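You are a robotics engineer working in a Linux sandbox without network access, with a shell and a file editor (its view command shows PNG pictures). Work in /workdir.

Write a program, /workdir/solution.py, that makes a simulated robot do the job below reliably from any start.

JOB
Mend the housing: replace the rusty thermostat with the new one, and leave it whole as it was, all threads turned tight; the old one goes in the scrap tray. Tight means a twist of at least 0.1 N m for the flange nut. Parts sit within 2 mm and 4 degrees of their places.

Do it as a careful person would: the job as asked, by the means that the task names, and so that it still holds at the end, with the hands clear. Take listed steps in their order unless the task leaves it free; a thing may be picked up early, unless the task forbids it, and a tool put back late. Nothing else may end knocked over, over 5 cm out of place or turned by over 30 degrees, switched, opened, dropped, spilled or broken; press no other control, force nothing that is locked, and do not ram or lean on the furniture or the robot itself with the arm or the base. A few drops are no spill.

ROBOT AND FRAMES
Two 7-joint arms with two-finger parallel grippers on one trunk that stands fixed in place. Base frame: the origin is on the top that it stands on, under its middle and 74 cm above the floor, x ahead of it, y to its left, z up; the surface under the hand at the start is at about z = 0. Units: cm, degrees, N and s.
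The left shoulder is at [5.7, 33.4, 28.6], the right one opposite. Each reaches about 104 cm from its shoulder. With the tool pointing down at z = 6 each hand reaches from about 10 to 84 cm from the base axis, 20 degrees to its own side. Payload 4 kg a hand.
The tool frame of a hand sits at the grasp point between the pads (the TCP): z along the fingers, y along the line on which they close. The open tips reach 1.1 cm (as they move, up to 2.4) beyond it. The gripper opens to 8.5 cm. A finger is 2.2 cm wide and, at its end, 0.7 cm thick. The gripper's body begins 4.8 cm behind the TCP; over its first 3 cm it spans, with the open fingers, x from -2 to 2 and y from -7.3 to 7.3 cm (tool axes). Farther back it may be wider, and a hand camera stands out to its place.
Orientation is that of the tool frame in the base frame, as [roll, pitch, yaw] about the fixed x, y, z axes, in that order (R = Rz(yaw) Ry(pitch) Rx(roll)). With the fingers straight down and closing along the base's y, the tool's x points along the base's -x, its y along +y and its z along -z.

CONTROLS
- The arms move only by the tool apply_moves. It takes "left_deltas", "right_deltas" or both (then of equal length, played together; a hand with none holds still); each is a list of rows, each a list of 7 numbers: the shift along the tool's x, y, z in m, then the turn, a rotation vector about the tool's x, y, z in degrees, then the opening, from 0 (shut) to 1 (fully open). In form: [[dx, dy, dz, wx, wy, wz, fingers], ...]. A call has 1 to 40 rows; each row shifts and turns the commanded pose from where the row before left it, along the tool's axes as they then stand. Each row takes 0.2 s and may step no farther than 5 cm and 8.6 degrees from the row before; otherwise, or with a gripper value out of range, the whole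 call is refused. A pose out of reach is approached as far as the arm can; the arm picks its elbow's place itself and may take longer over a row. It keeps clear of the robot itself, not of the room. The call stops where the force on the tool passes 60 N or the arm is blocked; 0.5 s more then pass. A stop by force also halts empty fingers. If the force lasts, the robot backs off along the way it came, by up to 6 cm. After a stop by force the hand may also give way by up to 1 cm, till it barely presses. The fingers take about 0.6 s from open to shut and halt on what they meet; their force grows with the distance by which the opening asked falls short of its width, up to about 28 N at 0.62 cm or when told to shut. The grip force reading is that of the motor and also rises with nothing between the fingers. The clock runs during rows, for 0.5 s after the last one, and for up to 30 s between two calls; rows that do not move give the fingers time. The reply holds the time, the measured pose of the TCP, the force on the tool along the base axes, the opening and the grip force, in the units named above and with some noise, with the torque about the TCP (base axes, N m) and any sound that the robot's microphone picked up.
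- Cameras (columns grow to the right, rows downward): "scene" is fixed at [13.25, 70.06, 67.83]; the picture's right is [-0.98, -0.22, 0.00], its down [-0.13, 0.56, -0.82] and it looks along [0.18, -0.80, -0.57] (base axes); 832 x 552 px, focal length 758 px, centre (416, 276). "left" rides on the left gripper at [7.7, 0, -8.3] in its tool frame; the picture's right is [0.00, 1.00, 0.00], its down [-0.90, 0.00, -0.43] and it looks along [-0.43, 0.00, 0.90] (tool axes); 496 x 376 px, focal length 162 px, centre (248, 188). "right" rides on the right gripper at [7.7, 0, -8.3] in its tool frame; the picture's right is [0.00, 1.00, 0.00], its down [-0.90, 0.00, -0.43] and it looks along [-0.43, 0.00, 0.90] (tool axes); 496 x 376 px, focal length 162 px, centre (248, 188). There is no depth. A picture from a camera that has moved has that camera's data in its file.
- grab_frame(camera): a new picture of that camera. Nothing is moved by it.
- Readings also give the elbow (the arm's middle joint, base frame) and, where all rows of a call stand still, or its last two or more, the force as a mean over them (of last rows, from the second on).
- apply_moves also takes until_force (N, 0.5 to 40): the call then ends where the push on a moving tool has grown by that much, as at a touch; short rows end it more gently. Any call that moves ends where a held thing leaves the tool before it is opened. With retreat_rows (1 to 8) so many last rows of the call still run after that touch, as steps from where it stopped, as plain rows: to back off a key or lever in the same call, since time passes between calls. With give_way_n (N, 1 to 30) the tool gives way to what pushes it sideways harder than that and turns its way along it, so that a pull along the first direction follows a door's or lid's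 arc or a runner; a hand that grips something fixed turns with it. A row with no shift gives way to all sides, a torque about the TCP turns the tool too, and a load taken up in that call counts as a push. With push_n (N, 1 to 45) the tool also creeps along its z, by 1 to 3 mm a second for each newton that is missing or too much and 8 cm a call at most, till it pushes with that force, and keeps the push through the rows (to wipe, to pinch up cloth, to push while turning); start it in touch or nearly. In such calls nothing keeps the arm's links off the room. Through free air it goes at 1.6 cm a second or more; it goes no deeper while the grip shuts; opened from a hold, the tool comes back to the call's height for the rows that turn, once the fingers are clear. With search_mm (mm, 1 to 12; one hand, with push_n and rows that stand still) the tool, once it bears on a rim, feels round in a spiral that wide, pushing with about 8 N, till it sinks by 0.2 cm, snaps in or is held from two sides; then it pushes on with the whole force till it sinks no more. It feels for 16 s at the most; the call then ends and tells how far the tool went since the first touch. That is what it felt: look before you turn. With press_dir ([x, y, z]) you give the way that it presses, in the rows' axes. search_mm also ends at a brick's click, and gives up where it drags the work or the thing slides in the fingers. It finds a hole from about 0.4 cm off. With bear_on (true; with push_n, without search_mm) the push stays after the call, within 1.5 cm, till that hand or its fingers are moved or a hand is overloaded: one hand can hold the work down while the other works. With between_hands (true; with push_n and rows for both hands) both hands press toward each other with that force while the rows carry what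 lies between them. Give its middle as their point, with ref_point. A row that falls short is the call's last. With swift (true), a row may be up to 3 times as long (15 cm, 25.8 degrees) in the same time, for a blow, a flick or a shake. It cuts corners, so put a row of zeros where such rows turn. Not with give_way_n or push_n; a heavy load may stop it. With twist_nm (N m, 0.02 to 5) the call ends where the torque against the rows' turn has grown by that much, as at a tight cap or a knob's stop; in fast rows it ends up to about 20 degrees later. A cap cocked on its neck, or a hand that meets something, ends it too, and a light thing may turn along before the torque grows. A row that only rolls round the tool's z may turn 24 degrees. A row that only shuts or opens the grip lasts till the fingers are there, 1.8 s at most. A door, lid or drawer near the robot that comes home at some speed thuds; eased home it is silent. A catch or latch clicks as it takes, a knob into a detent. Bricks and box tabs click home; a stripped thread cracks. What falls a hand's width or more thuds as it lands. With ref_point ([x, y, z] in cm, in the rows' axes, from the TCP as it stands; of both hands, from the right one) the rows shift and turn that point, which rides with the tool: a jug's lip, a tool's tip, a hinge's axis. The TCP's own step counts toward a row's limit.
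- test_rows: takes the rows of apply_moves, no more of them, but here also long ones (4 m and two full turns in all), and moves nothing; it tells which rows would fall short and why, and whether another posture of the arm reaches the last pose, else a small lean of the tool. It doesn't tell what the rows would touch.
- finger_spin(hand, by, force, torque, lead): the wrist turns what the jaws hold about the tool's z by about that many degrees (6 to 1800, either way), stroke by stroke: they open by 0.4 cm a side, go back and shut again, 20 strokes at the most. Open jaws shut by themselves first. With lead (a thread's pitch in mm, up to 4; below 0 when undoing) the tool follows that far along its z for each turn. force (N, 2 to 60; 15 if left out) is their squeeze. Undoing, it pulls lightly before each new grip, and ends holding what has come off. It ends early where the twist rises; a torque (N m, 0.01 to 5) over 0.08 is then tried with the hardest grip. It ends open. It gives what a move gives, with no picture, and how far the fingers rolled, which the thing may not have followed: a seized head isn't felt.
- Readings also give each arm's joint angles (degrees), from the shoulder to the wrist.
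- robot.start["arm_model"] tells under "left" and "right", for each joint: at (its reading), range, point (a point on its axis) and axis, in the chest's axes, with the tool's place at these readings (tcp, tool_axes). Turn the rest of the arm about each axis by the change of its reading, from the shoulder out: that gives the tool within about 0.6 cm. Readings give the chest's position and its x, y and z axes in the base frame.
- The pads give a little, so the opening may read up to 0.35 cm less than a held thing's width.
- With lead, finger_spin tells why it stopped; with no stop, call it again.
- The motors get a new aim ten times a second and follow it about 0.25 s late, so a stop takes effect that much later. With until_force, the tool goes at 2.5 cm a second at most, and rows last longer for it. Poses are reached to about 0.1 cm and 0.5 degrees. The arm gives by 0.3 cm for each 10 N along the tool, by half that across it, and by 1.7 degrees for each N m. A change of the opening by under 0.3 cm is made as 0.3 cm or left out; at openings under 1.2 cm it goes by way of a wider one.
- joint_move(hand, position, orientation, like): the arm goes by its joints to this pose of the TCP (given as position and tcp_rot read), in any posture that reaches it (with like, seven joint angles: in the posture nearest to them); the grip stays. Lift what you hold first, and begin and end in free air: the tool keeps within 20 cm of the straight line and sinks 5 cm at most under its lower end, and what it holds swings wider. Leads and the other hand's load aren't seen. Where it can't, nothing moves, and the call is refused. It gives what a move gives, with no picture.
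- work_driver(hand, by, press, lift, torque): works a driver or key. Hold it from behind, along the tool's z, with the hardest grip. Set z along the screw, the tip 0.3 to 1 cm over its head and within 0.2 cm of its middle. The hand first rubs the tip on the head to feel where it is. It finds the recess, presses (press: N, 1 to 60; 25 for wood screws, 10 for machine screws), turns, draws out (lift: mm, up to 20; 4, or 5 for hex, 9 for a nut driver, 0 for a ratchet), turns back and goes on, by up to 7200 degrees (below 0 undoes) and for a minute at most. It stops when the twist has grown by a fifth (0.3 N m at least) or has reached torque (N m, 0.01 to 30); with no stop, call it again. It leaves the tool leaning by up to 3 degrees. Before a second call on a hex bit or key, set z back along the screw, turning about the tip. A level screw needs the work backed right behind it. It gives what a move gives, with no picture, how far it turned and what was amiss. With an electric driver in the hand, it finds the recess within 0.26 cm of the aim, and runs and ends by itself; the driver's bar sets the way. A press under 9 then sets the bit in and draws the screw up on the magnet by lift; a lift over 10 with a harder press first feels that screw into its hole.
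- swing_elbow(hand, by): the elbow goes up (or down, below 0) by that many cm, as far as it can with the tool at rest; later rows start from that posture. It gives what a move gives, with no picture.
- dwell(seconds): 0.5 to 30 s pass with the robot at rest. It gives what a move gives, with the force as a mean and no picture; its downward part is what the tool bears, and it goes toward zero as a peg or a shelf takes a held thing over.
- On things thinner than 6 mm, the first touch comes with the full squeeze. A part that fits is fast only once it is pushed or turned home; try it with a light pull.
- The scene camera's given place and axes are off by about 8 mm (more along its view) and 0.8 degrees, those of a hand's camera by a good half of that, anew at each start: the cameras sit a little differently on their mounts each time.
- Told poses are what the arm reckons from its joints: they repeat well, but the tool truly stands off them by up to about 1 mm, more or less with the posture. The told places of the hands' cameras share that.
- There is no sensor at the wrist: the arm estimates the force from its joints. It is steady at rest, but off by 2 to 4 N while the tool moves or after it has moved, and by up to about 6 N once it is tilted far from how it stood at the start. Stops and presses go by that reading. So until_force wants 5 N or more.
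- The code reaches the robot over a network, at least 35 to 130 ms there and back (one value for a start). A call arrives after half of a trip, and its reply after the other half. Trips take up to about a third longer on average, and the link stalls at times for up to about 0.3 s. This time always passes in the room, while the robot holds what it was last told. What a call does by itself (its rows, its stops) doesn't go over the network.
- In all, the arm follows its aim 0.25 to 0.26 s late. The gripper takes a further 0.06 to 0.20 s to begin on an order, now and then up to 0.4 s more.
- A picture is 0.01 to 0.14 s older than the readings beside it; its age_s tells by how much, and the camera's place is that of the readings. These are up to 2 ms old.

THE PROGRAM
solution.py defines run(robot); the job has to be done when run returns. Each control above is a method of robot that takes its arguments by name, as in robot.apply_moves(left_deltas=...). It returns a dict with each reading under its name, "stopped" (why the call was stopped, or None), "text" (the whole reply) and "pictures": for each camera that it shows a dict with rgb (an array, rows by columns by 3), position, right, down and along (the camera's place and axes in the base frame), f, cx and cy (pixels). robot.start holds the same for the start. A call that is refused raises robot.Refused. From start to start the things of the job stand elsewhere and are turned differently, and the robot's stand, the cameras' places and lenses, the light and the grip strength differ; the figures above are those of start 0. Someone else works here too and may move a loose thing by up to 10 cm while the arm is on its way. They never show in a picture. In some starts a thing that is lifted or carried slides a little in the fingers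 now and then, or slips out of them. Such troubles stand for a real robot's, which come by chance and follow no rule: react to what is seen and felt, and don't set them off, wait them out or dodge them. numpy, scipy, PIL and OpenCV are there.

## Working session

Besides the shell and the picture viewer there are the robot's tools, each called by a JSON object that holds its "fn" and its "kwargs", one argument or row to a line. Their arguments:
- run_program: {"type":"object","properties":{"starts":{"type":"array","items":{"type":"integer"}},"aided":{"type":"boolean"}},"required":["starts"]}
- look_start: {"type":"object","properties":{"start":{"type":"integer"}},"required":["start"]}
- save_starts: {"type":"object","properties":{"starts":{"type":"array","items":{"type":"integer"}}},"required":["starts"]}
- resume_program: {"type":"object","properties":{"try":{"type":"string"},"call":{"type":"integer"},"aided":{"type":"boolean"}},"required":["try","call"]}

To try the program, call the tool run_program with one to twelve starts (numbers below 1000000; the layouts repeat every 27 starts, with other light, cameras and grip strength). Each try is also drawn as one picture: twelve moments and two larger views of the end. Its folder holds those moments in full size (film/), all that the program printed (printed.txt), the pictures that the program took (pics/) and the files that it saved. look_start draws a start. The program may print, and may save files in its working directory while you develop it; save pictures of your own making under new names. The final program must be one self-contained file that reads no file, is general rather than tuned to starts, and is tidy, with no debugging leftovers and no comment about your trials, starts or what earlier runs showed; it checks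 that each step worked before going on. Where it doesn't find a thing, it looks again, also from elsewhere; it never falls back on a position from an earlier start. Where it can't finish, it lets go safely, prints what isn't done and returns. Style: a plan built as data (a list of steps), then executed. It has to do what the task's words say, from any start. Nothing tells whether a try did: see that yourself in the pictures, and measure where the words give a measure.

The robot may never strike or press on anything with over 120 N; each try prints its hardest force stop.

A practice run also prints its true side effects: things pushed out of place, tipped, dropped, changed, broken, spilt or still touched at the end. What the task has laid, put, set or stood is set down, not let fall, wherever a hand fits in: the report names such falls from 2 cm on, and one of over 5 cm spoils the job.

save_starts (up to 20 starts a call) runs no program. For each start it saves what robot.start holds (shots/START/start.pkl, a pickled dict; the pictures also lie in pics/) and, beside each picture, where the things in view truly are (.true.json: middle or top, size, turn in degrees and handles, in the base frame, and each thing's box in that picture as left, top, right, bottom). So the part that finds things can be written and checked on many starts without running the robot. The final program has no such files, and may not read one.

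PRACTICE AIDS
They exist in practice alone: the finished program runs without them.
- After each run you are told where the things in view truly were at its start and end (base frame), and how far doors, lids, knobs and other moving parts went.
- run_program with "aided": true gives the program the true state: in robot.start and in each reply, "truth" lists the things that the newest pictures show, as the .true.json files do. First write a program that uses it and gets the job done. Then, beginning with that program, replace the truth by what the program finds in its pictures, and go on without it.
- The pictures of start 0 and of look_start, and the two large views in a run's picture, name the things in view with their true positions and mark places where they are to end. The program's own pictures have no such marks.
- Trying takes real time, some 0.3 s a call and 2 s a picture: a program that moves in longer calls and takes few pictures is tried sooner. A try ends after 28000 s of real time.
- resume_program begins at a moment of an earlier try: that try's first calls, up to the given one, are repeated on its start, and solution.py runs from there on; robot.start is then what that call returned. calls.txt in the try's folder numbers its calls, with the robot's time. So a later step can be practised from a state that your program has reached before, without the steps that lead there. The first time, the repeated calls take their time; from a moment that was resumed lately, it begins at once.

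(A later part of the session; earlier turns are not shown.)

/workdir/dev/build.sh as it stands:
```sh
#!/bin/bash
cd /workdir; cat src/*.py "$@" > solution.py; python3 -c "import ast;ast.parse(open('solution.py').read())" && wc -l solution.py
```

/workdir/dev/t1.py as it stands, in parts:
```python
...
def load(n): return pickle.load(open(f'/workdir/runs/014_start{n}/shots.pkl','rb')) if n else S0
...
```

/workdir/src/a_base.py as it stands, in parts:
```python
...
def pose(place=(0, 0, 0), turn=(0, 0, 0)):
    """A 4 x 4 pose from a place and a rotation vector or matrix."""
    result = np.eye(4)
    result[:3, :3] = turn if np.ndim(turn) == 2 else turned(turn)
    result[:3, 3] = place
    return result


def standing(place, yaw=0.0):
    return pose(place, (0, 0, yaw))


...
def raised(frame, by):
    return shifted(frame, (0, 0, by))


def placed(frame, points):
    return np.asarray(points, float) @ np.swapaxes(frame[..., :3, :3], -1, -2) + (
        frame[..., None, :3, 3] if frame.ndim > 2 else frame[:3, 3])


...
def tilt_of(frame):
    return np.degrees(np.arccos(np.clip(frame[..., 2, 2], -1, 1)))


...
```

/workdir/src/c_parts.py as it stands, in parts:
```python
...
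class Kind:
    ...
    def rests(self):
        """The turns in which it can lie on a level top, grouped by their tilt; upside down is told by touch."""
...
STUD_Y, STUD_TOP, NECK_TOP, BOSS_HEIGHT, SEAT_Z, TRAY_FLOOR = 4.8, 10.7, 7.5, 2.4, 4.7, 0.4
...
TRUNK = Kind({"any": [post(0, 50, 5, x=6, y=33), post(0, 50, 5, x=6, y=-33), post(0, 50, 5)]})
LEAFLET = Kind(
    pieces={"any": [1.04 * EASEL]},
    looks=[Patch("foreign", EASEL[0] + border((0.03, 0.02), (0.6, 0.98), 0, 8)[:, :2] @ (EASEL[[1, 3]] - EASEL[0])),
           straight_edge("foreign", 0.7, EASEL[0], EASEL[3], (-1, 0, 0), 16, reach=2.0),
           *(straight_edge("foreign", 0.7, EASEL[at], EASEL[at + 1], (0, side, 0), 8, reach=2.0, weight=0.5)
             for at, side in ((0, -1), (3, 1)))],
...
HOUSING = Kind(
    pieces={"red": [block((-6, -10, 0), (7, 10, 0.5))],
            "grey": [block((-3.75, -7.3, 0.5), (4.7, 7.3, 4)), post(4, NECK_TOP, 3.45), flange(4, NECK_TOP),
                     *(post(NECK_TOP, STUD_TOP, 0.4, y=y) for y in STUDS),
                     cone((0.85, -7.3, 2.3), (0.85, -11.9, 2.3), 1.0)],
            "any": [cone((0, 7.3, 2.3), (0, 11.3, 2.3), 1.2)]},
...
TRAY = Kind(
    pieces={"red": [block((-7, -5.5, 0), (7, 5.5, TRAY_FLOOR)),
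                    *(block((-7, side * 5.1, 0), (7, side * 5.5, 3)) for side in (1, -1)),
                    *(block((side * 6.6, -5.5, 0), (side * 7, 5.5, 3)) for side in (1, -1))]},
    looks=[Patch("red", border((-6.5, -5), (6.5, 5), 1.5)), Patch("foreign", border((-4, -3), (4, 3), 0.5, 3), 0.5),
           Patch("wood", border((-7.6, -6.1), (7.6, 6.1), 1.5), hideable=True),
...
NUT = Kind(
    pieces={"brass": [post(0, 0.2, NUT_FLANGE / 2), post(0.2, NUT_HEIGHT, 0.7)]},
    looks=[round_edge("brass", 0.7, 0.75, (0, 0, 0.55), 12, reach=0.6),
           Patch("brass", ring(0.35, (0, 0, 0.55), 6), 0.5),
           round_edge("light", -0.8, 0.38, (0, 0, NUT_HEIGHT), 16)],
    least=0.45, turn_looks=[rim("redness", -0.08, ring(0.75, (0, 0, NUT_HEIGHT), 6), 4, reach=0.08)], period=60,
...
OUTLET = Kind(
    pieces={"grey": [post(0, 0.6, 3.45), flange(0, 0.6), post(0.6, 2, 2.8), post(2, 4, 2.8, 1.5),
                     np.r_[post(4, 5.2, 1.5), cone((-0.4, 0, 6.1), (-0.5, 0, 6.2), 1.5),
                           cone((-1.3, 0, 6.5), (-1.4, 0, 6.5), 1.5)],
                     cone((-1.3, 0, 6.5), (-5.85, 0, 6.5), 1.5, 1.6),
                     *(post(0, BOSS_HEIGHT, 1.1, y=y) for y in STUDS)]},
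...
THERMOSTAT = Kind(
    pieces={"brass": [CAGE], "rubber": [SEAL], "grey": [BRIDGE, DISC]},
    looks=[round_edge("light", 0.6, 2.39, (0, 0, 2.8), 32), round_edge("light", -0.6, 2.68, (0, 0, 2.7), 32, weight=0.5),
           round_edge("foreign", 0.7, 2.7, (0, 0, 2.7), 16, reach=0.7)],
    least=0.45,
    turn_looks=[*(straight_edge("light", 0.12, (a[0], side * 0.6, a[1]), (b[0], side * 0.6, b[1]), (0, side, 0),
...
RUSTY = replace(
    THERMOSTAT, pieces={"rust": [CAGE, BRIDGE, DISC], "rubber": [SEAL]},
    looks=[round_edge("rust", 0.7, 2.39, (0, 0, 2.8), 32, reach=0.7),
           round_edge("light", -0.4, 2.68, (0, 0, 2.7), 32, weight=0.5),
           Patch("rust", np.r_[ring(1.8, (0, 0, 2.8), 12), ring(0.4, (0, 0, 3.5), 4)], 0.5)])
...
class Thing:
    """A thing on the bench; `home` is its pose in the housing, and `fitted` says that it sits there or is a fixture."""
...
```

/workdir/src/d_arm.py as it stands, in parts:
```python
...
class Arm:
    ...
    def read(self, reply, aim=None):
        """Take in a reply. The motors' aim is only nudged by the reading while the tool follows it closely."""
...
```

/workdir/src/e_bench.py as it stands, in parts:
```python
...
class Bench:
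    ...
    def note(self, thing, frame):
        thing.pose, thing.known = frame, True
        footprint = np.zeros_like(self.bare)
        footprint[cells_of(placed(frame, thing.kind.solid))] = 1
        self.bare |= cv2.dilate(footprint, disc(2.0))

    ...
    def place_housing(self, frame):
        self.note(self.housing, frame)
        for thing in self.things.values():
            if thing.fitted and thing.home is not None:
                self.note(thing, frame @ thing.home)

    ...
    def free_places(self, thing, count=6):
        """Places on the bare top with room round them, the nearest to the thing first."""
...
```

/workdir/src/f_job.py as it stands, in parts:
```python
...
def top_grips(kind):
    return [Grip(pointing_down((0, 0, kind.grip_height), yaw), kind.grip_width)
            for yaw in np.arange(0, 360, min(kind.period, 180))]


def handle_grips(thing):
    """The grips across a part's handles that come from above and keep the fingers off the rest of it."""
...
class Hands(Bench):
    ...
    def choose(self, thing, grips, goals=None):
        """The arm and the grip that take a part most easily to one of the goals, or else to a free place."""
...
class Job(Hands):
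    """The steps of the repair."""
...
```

```bash
cd /workdir && cat > dev/dry.py <<'EOF'
import pickle,time,os
src=''.join(open(f'/workdir/src/{f}').read() for f in sorted(os.listdir('/workdir/src')))
exec(src)
np.set_printoptions(precision=2,suppress=True,linewidth=200)
class R: start=pickle.load(open('/workdir/shots/0/start.pkl','rb'))
Job.trace=lambda self,tag,arm,**k: print('   ',tag,{a:b for a,b in k.items() if a not in('thing',)})
def make():
    job=Job(R,[Thing("trunk", TRUNK, fitted=True, pose=pose(), known=True),
        Thing("housing", HOUSING, fitted=True),
        Thing("leaflet", LEAFLET, fitted=True),
        Thing("tray", TRAY),
        Thing("outlet", OUTLET, standing((0, 0, NECK_TOP)), fitted=True),
        Thing("rusty thermostat", RUSTY, standing((0, 0, SEAT_Z), 90), fitted=True),
        Thing("new thermostat", THERMOSTAT, standing((0, 0, SEAT_Z), 90)),
        Thing("first nut", NUT, standing((0, STUD_Y, NECK_TOP + BOSS_HEIGHT)), fitted=True),
        Thing("second nut", NUT, standing((0, -STUD_Y, NECK_TOP + BOSS_HEIGHT)), fitted=True)])
    job.bare[:]=1
    job.place_housing(standing((36,6,0)))
    job.note(job.things['leaflet'],standing((64,5,0)))
    job.note(job.things['tray'],standing((28,-22,0),20))
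    job.note(job.things['new thermostat'],standing((25,30,0),20))
    return job
if __name__=='__main__':
  job=make()
  for n in ('first nut','outlet','rusty thermostat'):
    t=time.time(); th=job.things[n]
    c=job.choose(th,top_grips(th.kind)); print(n,c[0].side,time.time()-t, job.free_places(th))
  for n in ('first nut','new thermostat','outlet'):
    th=job.things[n]; th.fitted=False
    for turns in th.kind.rests():
      for turn in turns[:1]+turns[len(turns)//2:len(turns)//2+1][:len(turns)>1]:
        for yaw in (0,90,200):
            f=standing((20,10,0),yaw)@pose(turn=turn)@pose(-th.kind.middle)
            f=raised(f,-placed(f,th.kind.corners)[:,2].min())
            job.note(th,f); t=time.time()
            g=handle_grips(th); t1=time.time()-t
            print(n,'tilt',round(tilt_of(f)),'yaw',yaw,len(g),'grips',round(t1,1),end='')
            job.choose(th,g); print('      ',round(time.time()-t,1))
    th.pose=None; th.known=False
EOF
python3 dev/dry.py
```

```text
    chose {'starts': 12, 'cost': np.float64(4.365458471960362), 'grip': (1.28, np.float64(180.0), np.float64(0.0))}
first nut right 0.15876436233520508 [array([32., 23.,  0.]), array([40., 23.,  0.]), array([23., 11.,  0.]), array([36., 24.,  0.]), array([23.,  7.,  0.]), array([23., 15.,  0.])]
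    chose {'starts': 4, 'cost': np.float64(4.802042918063509), 'grip': (3.0, np.float64(180.0), np.float64(0.0))}
outlet right 0.09439730644226074 [array([19.,  6.,  0.]), array([19.,  2.,  0.]), array([19., 10.,  0.]), array([19., -2.,  0.]), array([19., 14.,  0.]), array([20., -7.,  0.])]
    chose {'starts': 4, 'cost': np.float64(4.106595635857855), 'grip': (1.2, np.float64(180.0), np.float64(0.0))}
rusty thermostat right 0.09412097930908203 [array([22.,  6.,  0.]), array([22.,  2.,  0.]), array([22., 10.,  0.]), array([22., -2.,  0.]), array([22., 14.,  0.]), array([18.,  6.,  0.])]
first nut tilt 99 yaw 0 12 grips 0.0    chose {'starts': 24, 'cost': np.float64(26.521897718594836), 'grip': (1.7, np.float64(169.993686628649), np.float64(21.024944350895264))}
       0.1
first nut tilt 99 yaw 90 12 grips 0.0    chose {'starts': 24, 'cost': np.float64(25.61088002727368), 'grip': (1.7, np.float64(169.993686628649), np.float64(21.024944350895264))}
       0.1
first nut tilt 99 yaw 200 12 grips 0.0    chose {'starts': 20, 'cost': np.float64(26.79715893590285), 'grip': (1.7, np.float64(173.2100422775297), np.float64(16.58333333333333))}
       0.1
first nut tilt 99 yaw 0 12 grips 0.0    chose {'starts': 24, 'cost': np.float64(25.791204552098854), 'grip': (1.7, np.float64(169.993686628649), np.float64(21.024944350895257))}
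       0.1
first nut tilt 99 yaw 90 12 grips 0.0    chose {'starts': 24, 'cost': np.float64(26.376182182737228), 'grip': (1.7, np.float64(169.993686628649), np.float64(21.024944350895257))}
       0.1
first nut tilt 99 yaw 200 12 grips 0.0    chose {'starts': 20, 'cost': np.float64(26.626960605428632), 'grip': (1.7, np.float64(169.993686628649), np.float64(17.663489476311977))}
       0.1
first nut tilt 0 yaw 0 72 grips 0.0    chose {'starts': 126, 'cost': np.float64(3.6553984146919136), 'grip': (1.7, np.float64(180.0), np.float64(0.5999999999999989))}
       0.2
first nut tilt 0 yaw 90 72 grips 0.0    chose {'starts': 126, 'cost': np.float64(3.6553984146919154), 'grip': (1.7, np.float64(180.0), np.float64(0.5999999999999989))}
       0.2
first nut tilt 0 yaw 200 72 grips 0.0    chose {'starts': 130, 'cost': np.float64(3.738731188849791), 'grip': (1.7, np.float64(180.0), np.float64(0.5999999999999989))}
       0.3
new thermostat tilt 137 yaw 0 597 grips 0.2    chose {'starts': 454, 'cost': np.float64(21.61051761785586), 'grip': (3.2, np.float64(132.70448952404186), np.float64(11.583333333333334))}
       0.8
new thermostat tilt 137 yaw 90 597 grips 0.2    chose {'starts': 974, 'cost': np.float64(25.27466270741632), 'grip': (3.2, np.float64(132.70448952404186), np.float64(11.583333333333334))}
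       0.9
new thermostat tilt 137 yaw 200 597 grips 0.2    chose {'starts': 526, 'cost': np.float64(25.660389481691656), 'grip': (3.2, np.float64(130.06096545884682), np.float64(17.25))}
       0.8
new thermostat tilt 135 yaw 0 613 grips 0.2    chose {'starts': 802, 'cost': np.float64(22.11294051439473), 'grip': (3.2, np.float64(134.62664237898798), np.float64(11.583333333333334))}
       0.8
new thermostat tilt 135 yaw 90 613 grips 0.2    chose {'starts': 404, 'cost': np.float64(21.47994541744425), 'grip': (3.2, np.float64(133.66687902963042), np.float64(11.583333333333334))}
       0.6
new thermostat tilt 135 yaw 200 613 grips 0.1    chose {'starts': 954, 'cost': np.float64(25.176412131826286), 'grip': (3.2, np.float64(134.62664237898798), np.float64(11.583333333333334))}
       0.9
new thermostat tilt 66 yaw 0 311 grips 0.1    chose {'starts': 366, 'cost': np.float64(6.700400317669063), 'grip': (5.4, np.float64(158.54828499447945), np.float64(2.25))}
       0.5
new thermostat tilt 66 yaw 90 311 grips 0.1    chose {'starts': 364, 'cost': np.float64(7.233717128928265), 'grip': (5.4, np.float64(143.67155228324086), np.float64(1.500000284591215))}
       0.6
new thermostat tilt 66 yaw 200 311 grips 0.1    chose {'starts': 324, 'cost': np.float64(7.020795941353624), 'grip': (5.4, np.float64(156.87891296763274), np.float64(2.25))}
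       0.7
new thermostat tilt 66 yaw 0 311 grips 0.1    chose {'starts': 494, 'cost': np.float64(7.437022807946404), 'grip': (5.4, np.float64(153.86621074800595), np.float64(2.25))}
       0.5
new thermostat tilt 66 yaw 90 311 grips 0.1    chose {'starts': 246, 'cost': np.float64(5.94986217372095), 'grip': (5.4, np.float64(153.86621074800595), np.float64(2.25))}
       0.4
new thermostat tilt 66 yaw 200 311 grips 0.1    chose {'starts': 374, 'cost': np.float64(7.66126691117449), 'grip': (5.4, np.float64(142.9225601477603), np.float64(1.4999999999999996))}
       0.7
new thermostat tilt 0 yaw 0 1008 grips 0.3    chose {'starts': 1282, 'cost': np.float64(1.293801472744982), 'grip': (5.4, np.float64(180.0), np.float64(0.0))}
       1.1
new thermostat tilt 0 yaw 90 1008 grips 0.3    chose {'starts': 1282, 'cost': np.float64(1.293801472744984), 'grip': (5.4, np.float64(180.0), np.float64(0.0))}
       1.1
new thermostat tilt 0 yaw 200 1008 grips 0.3    chose {'starts': 1330, 'cost': np.float64(1.3771342469028598), 'grip': (5.4, np.float64(180.0), np.float64(0.0))}
       1.1
outlet tilt 97 yaw 0 14 grips 0.2    chose {'starts': 0, 'cost': inf, 'grip': None}
       0.3
outlet tilt 97 yaw 90 14 grips 0.2    chose {'starts': 28, 'cost': np.float64(18.287926578362104), 'grip': (3.1, np.float64(147.53297689504387), np.float64(12.18682319672396))}
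       0.4
outlet tilt 97 yaw 200 14 grips 0.2    chose {'starts': 22, 'cost': np.float64(19.652623395585895), 'grip': (3.1, np.float64(147.53297689504387), np.float64(12.18682319672396))}
       0.3
outlet tilt 100 yaw 0 3 grips 0.2    chose {'starts': 2, 'cost': np.float64(27.58968291096633), 'grip': (3.1, np.float64(139.83399543951626), np.float64(16.500000000000004))}
       0.3
outlet tilt 100 yaw 90 3 grips 0.2    chose {'starts': 6, 'cost': np.float64(28.922007147638165), 'grip': (3.1, np.float64(139.83399543951623), np.float64(16.5))}
       0.3
outlet tilt 100 yaw 200 3 grips 0.2    chose {'starts': 0, 'cost': inf, 'grip': None}
       0.3
outlet tilt 156 yaw 0 68 grips 0.3    chose {'starts': 118, 'cost': np.float64(27.872934577313664), 'grip': (3.1, np.float64(141.16321386507195), np.float64(19.530783865504915))}
       0.6
outlet tilt 156 yaw 90 68 grips 0.3    chose {'starts': 130, 'cost': np.float64(27.962838918481914), 'grip': (3.1, np.float64(141.16321386507195), np.float64(19.530783865504915))}
       0.7
outlet tilt 156 yaw 200 68 grips 0.3    chose {'starts': 84, 'cost': np.float64(27.033253610995775), 'grip': (3.1, np.float64(141.16321386507195), np.float64(19.530783865504915))}
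       0.5
outlet tilt 156 yaw 0 68 grips 0.3    chose {'starts': 132, 'cost': np.float64(28.858173407445022), 'grip': (3.1, np.float64(141.1632138650719), np.float64(19.53078386550491))}
       0.6
outlet tilt 156 yaw 90 68 grips 0.3    chose {'starts': 88, 'cost': np.float64(31.083278731636963), 'grip': (3.1, np.float64(140.44191583173858), np.float64(21.570740455458637))}
       0.6
outlet tilt 156 yaw 200 68 grips 0.3    chose {'starts': 124, 'cost': np.float64(31.272568571671723), 'grip': (3.1, np.float64(141.1632138650719), np.float64(19.53078386550491))}
       0.7
outlet tilt 113 yaw 0 510 grips 0.3    chose {'starts': 726, 'cost': np.float64(16.82784011865636), 'grip': (3.1, np.float64(142.55246064157936), np.float64(6.94434820772135))}
       1.4
outlet tilt 113 yaw 90 510 grips 0.3    chose {'starts': 924, 'cost': np.float64(16.584499744390772), 'grip': (3.1, np.float64(142.55246064157936), np.float64(6.249535864853273))}
       1.4
outlet tilt 113 yaw 200 510 grips 0.2    chose {'starts': 616, 'cost': np.float64(12.795470230486002), 'grip': (3.1, np.float64(127.38666630200984), np.float64(4.047757000129851))}
       1.3
outlet tilt 113 yaw 0 510 grips 0.3    chose {'starts': 826, 'cost': np.float64(13.925741128259922), 'grip': (3.1, np.float64(131.56046496361594), np.float64(4.749030633671546))}
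       1.4
outlet tilt 113 yaw 90 510 grips 0.3    chose {'starts': 656, 'cost': np.float64(15.029927827351635), 'grip': (3.1, np.float64(135.60859633020502), np.float64(6.249535864853273))}
       1.2
outlet tilt 113 yaw 200 510 grips 0.3    chose {'starts': 810, 'cost': np.float64(16.76342755028375), 'grip': (3.1, np.float64(139.89002436806334), np.float64(6.377932656739091))}
       1.4
outlet tilt 67 yaw 0 264 grips 0.3    chose {'starts': 306, 'cost': np.float64(9.652524929392829), 'grip': (3.1, np.float64(147.36639320912366), np.float64(2.25))}
       1.0
outlet tilt 67 yaw 90 264 grips 0.3    chose {'starts': 480, 'cost': np.float64(6.4075978361680725), 'grip': (3.1, np.float64(147.3663932091237), np.float64(2.2500002845912155))}
       1.2
outlet tilt 67 yaw 200 264 grips 0.3    chose {'starts': 368, 'cost': np.float64(8.228670730154024), 'grip': (3.1, np.float64(152.37130202765093), np.float64(2.772805084829681))}
       1.2
outlet tilt 67 yaw 0 264 grips 0.3    chose {'starts': 310, 'cost': np.float64(6.309276634666262), 'grip': (3.1, np.float64(127.08034358850611), np.float64(0.7500002845912151))}
       1.1
outlet tilt 67 yaw 90 264 grips 0.3    chose {'starts': 228, 'cost': np.float64(7.757521750393364), 'grip': (3.1, np.float64(152.9670336401331), np.float64(3.5624504492439315))}
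       0.7
outlet tilt 67 yaw 200 264 grips 0.3    chose {'starts': 294, 'cost': np.float64(7.731002463573818), 'grip': (3.1, np.float64(152.3713020276509), np.float64(2.772805084829681))}
       0.9
outlet tilt 133 yaw 0 2 grips 0.2    chose {'starts': 0, 'cost': inf, 'grip': None}
       0.2
outlet tilt 133 yaw 90 2 grips 0.2    chose {'starts': 4, 'cost': np.float64(39.29986931155378), 'grip': (3.1, np.float64(136.23545275208326), np.float64(22.36594671807063))}
       0.3
outlet tilt 133 yaw 200 2 grips 0.2    chose {'starts': 2, 'cost': np.float64(37.47480379474449), 'grip': (3.1, np.float64(136.23545275208326), np.float64(22.365946718070635))}
       0.3
outlet tilt 132 yaw 0 50 grips 0.2    chose {'starts': 40, 'cost': np.float64(31.537807812822987), 'grip': (3.1, np.float64(156.95119834562658), np.float64(22.844462507595324))}
       0.4
outlet tilt 132 yaw 90 50 grips 0.2    chose {'starts': 20, 'cost': np.float64(33.473778911150454), 'grip': (3.1, np.float64(147.07408159243374), np.float64(23.780897738261235))}
       0.4
outlet tilt 132 yaw 200 50 grips 0.2    chose {'starts': 74, 'cost': np.float64(28.250750522693416), 'grip': (3.1, np.float64(143.37621862214473), np.float64(18.550955877785675))}
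       0.5
outlet tilt 0 yaw 0 440 grips 0.4    chose {'starts': 584, 'cost': np.float64(1.5182299329586275), 'grip': (3.1, np.float64(180.0), np.float64(0.0))}
       0.9
outlet tilt 0 yaw 90 440 grips 0.3    chose {'starts': 742, 'cost': np.float64(1.584152939941117), 'grip': (3.1, np.float64(180.0), np.float64(0.0))}
       0.9
outlet tilt 0 yaw 200 440 grips 0.4    chose {'starts': 620, 'cost': np.float64(1.6004184634833538), 'grip': (3.1, np.float64(180.0), np.float64(0.0))}
       0.8
```

```bash
cd /workdir && dev/build.sh dev/harness.py
```

```text
1589 solution.py
```

{"fn": "run_program", "kwargs": {
  "starts": [27,28,29],
  "aided": true
}}

```text
start 27: the program ran to its end; ended at 1158 s after 252 calls; force stops 0; side effects: none; picture: runs/020_start27/film.png
truly, at the start (base frame, cm): new thermostat middle [21.8, 13.7, 2.3], turned 158.0 degrees; water outlet middle [34.8, 6.0, 11.5], turned -90.0 degrees; flange nut middle [36.0, 10.8, 10.5], turned -90.0 degrees; flange nut middle [36.0, 1.2, 10.5], turned -90.0 degrees; scrap tray top [20.0, -13.0, 0.4], turned -105.0 degrees; scrap tray middle [20.0, -13.0, 1.5], turned -105.0 degrees; leaflet middle [65.0, 2.7, 13.3], turned -98.0 degrees
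truly, at the end (base frame, cm): new thermostat middle [36.0, 6.1, 7.0], turned 90.0 degrees; water outlet middle [34.8, 6.0, 11.5], turned -90.0 degrees; flange nut middle [36.0, 10.8, 10.5], turned -21.0 degrees; flange nut middle [36.0, 1.2, 10.5], turned 24.0 degrees; rusty thermostat middle [20.4, -12.5, 2.7], turned -119.0 degrees; scrap tray top [20.0, -13.0, 0.4], turned -105.0 degrees
To take the second nut off: the second nut slipped out.
end 1157.7 s, 252 calls, 58 pictures, cpu 13

start 28: the program ran to its end; ended at 1190 s after 280 calls; force stops 0; side effects: none; picture: runs/020_start28/film.png
truly, at the start (base frame, cm): new thermostat middle [22.9, 22.5, 2.3], turned 118.0 degrees; water outlet middle [29.8, 11.0, 11.5], turned -90.0 degrees; flange nut middle [31.0, 15.8, 10.5], turned -90.0 degrees; flange nut middle [31.0, 6.2, 10.5], turned -90.0 degrees; scrap tray top [16.5, -6.2, 0.4], turned -62.0 degrees; leaflet middle [51.1, 6.5, 13.3], turned -95.0 degrees; scrap tray middle [16.5, -6.2, 1.5], turned -62.0 degrees
truly, at the end (base frame, cm): new thermostat middle [31.0, 11.0, 7.0], turned 90.0 degrees; water outlet middle [29.7, 11.0, 11.5], turned -91.0 degrees; flange nut middle [31.0, 15.8, 10.5], turned -53.0 degrees; flange nut middle [31.0, 6.2, 10.5], turned -15.0 degrees; rusty thermostat middle [16.8, -5.8, 2.7], turned -76.0 degrees; scrap tray top [16.5, -6.2, 0.4], turned -62.0 degrees; thread seal bottle middle [69.0, -43.5, 8.7], turned -81.0 degrees
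To screw the first nut on: the fingers didn't close on the first nut.
end 1190.0 s, 280 calls, 64 pictures, cpu 14

start 29: the program ran to its end; ended at 1197 s after 277 calls; force stops 0; side effects: none; picture: runs/020_start29/film.png
truly, at the start (base frame, cm): new thermostat middle [14.3, 18.4, 2.3], turned 171.0 degrees; water outlet middle [24.8, 1.0, 11.5], turned -90.0 degrees; flange nut middle [26.0, 5.8, 10.5], turned -90.0 degrees; flange nut middle [26.0, -3.8, 10.5], turned -90.0 degrees; scrap tray top [22.4, -27.3, 0.4], turned -111.0 degrees; leaflet middle [52.0, 11.0, 13.3], turned -71.0 degrees; scrap tray middle [22.4, -27.3, 1.5], turned -111.0 degrees; rust loosener can middle [65.2, -41.0, 11.0], turned -95.0 degrees
truly, at the end (base frame, cm): new thermostat middle [26.0, 1.1, 7.0], turned 90.0 degrees; water outlet middle [24.9, 1.0, 11.5], turned -90.0 degrees; flange nut middle [26.0, 5.8, 10.5], turned -25.0 degrees; flange nut middle [26.0, -3.8, 10.5], turned -40.0 degrees; rusty thermostat middle [22.9, -26.9, 2.7], turned -111.0 degrees; scrap tray top [22.4, -27.3, 0.4], turned -111.0 degrees; thread seal bottle middle [64.0, -53.5, 8.7], turned -81.0 degrees; rust loosener can middle [65.2, -41.0, 11.0], turned -95.0 degrees
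To put the outlet back: the outlet slipped out.
end 1196.7 s, 277 calls, 64 pictures, cpu 19
```

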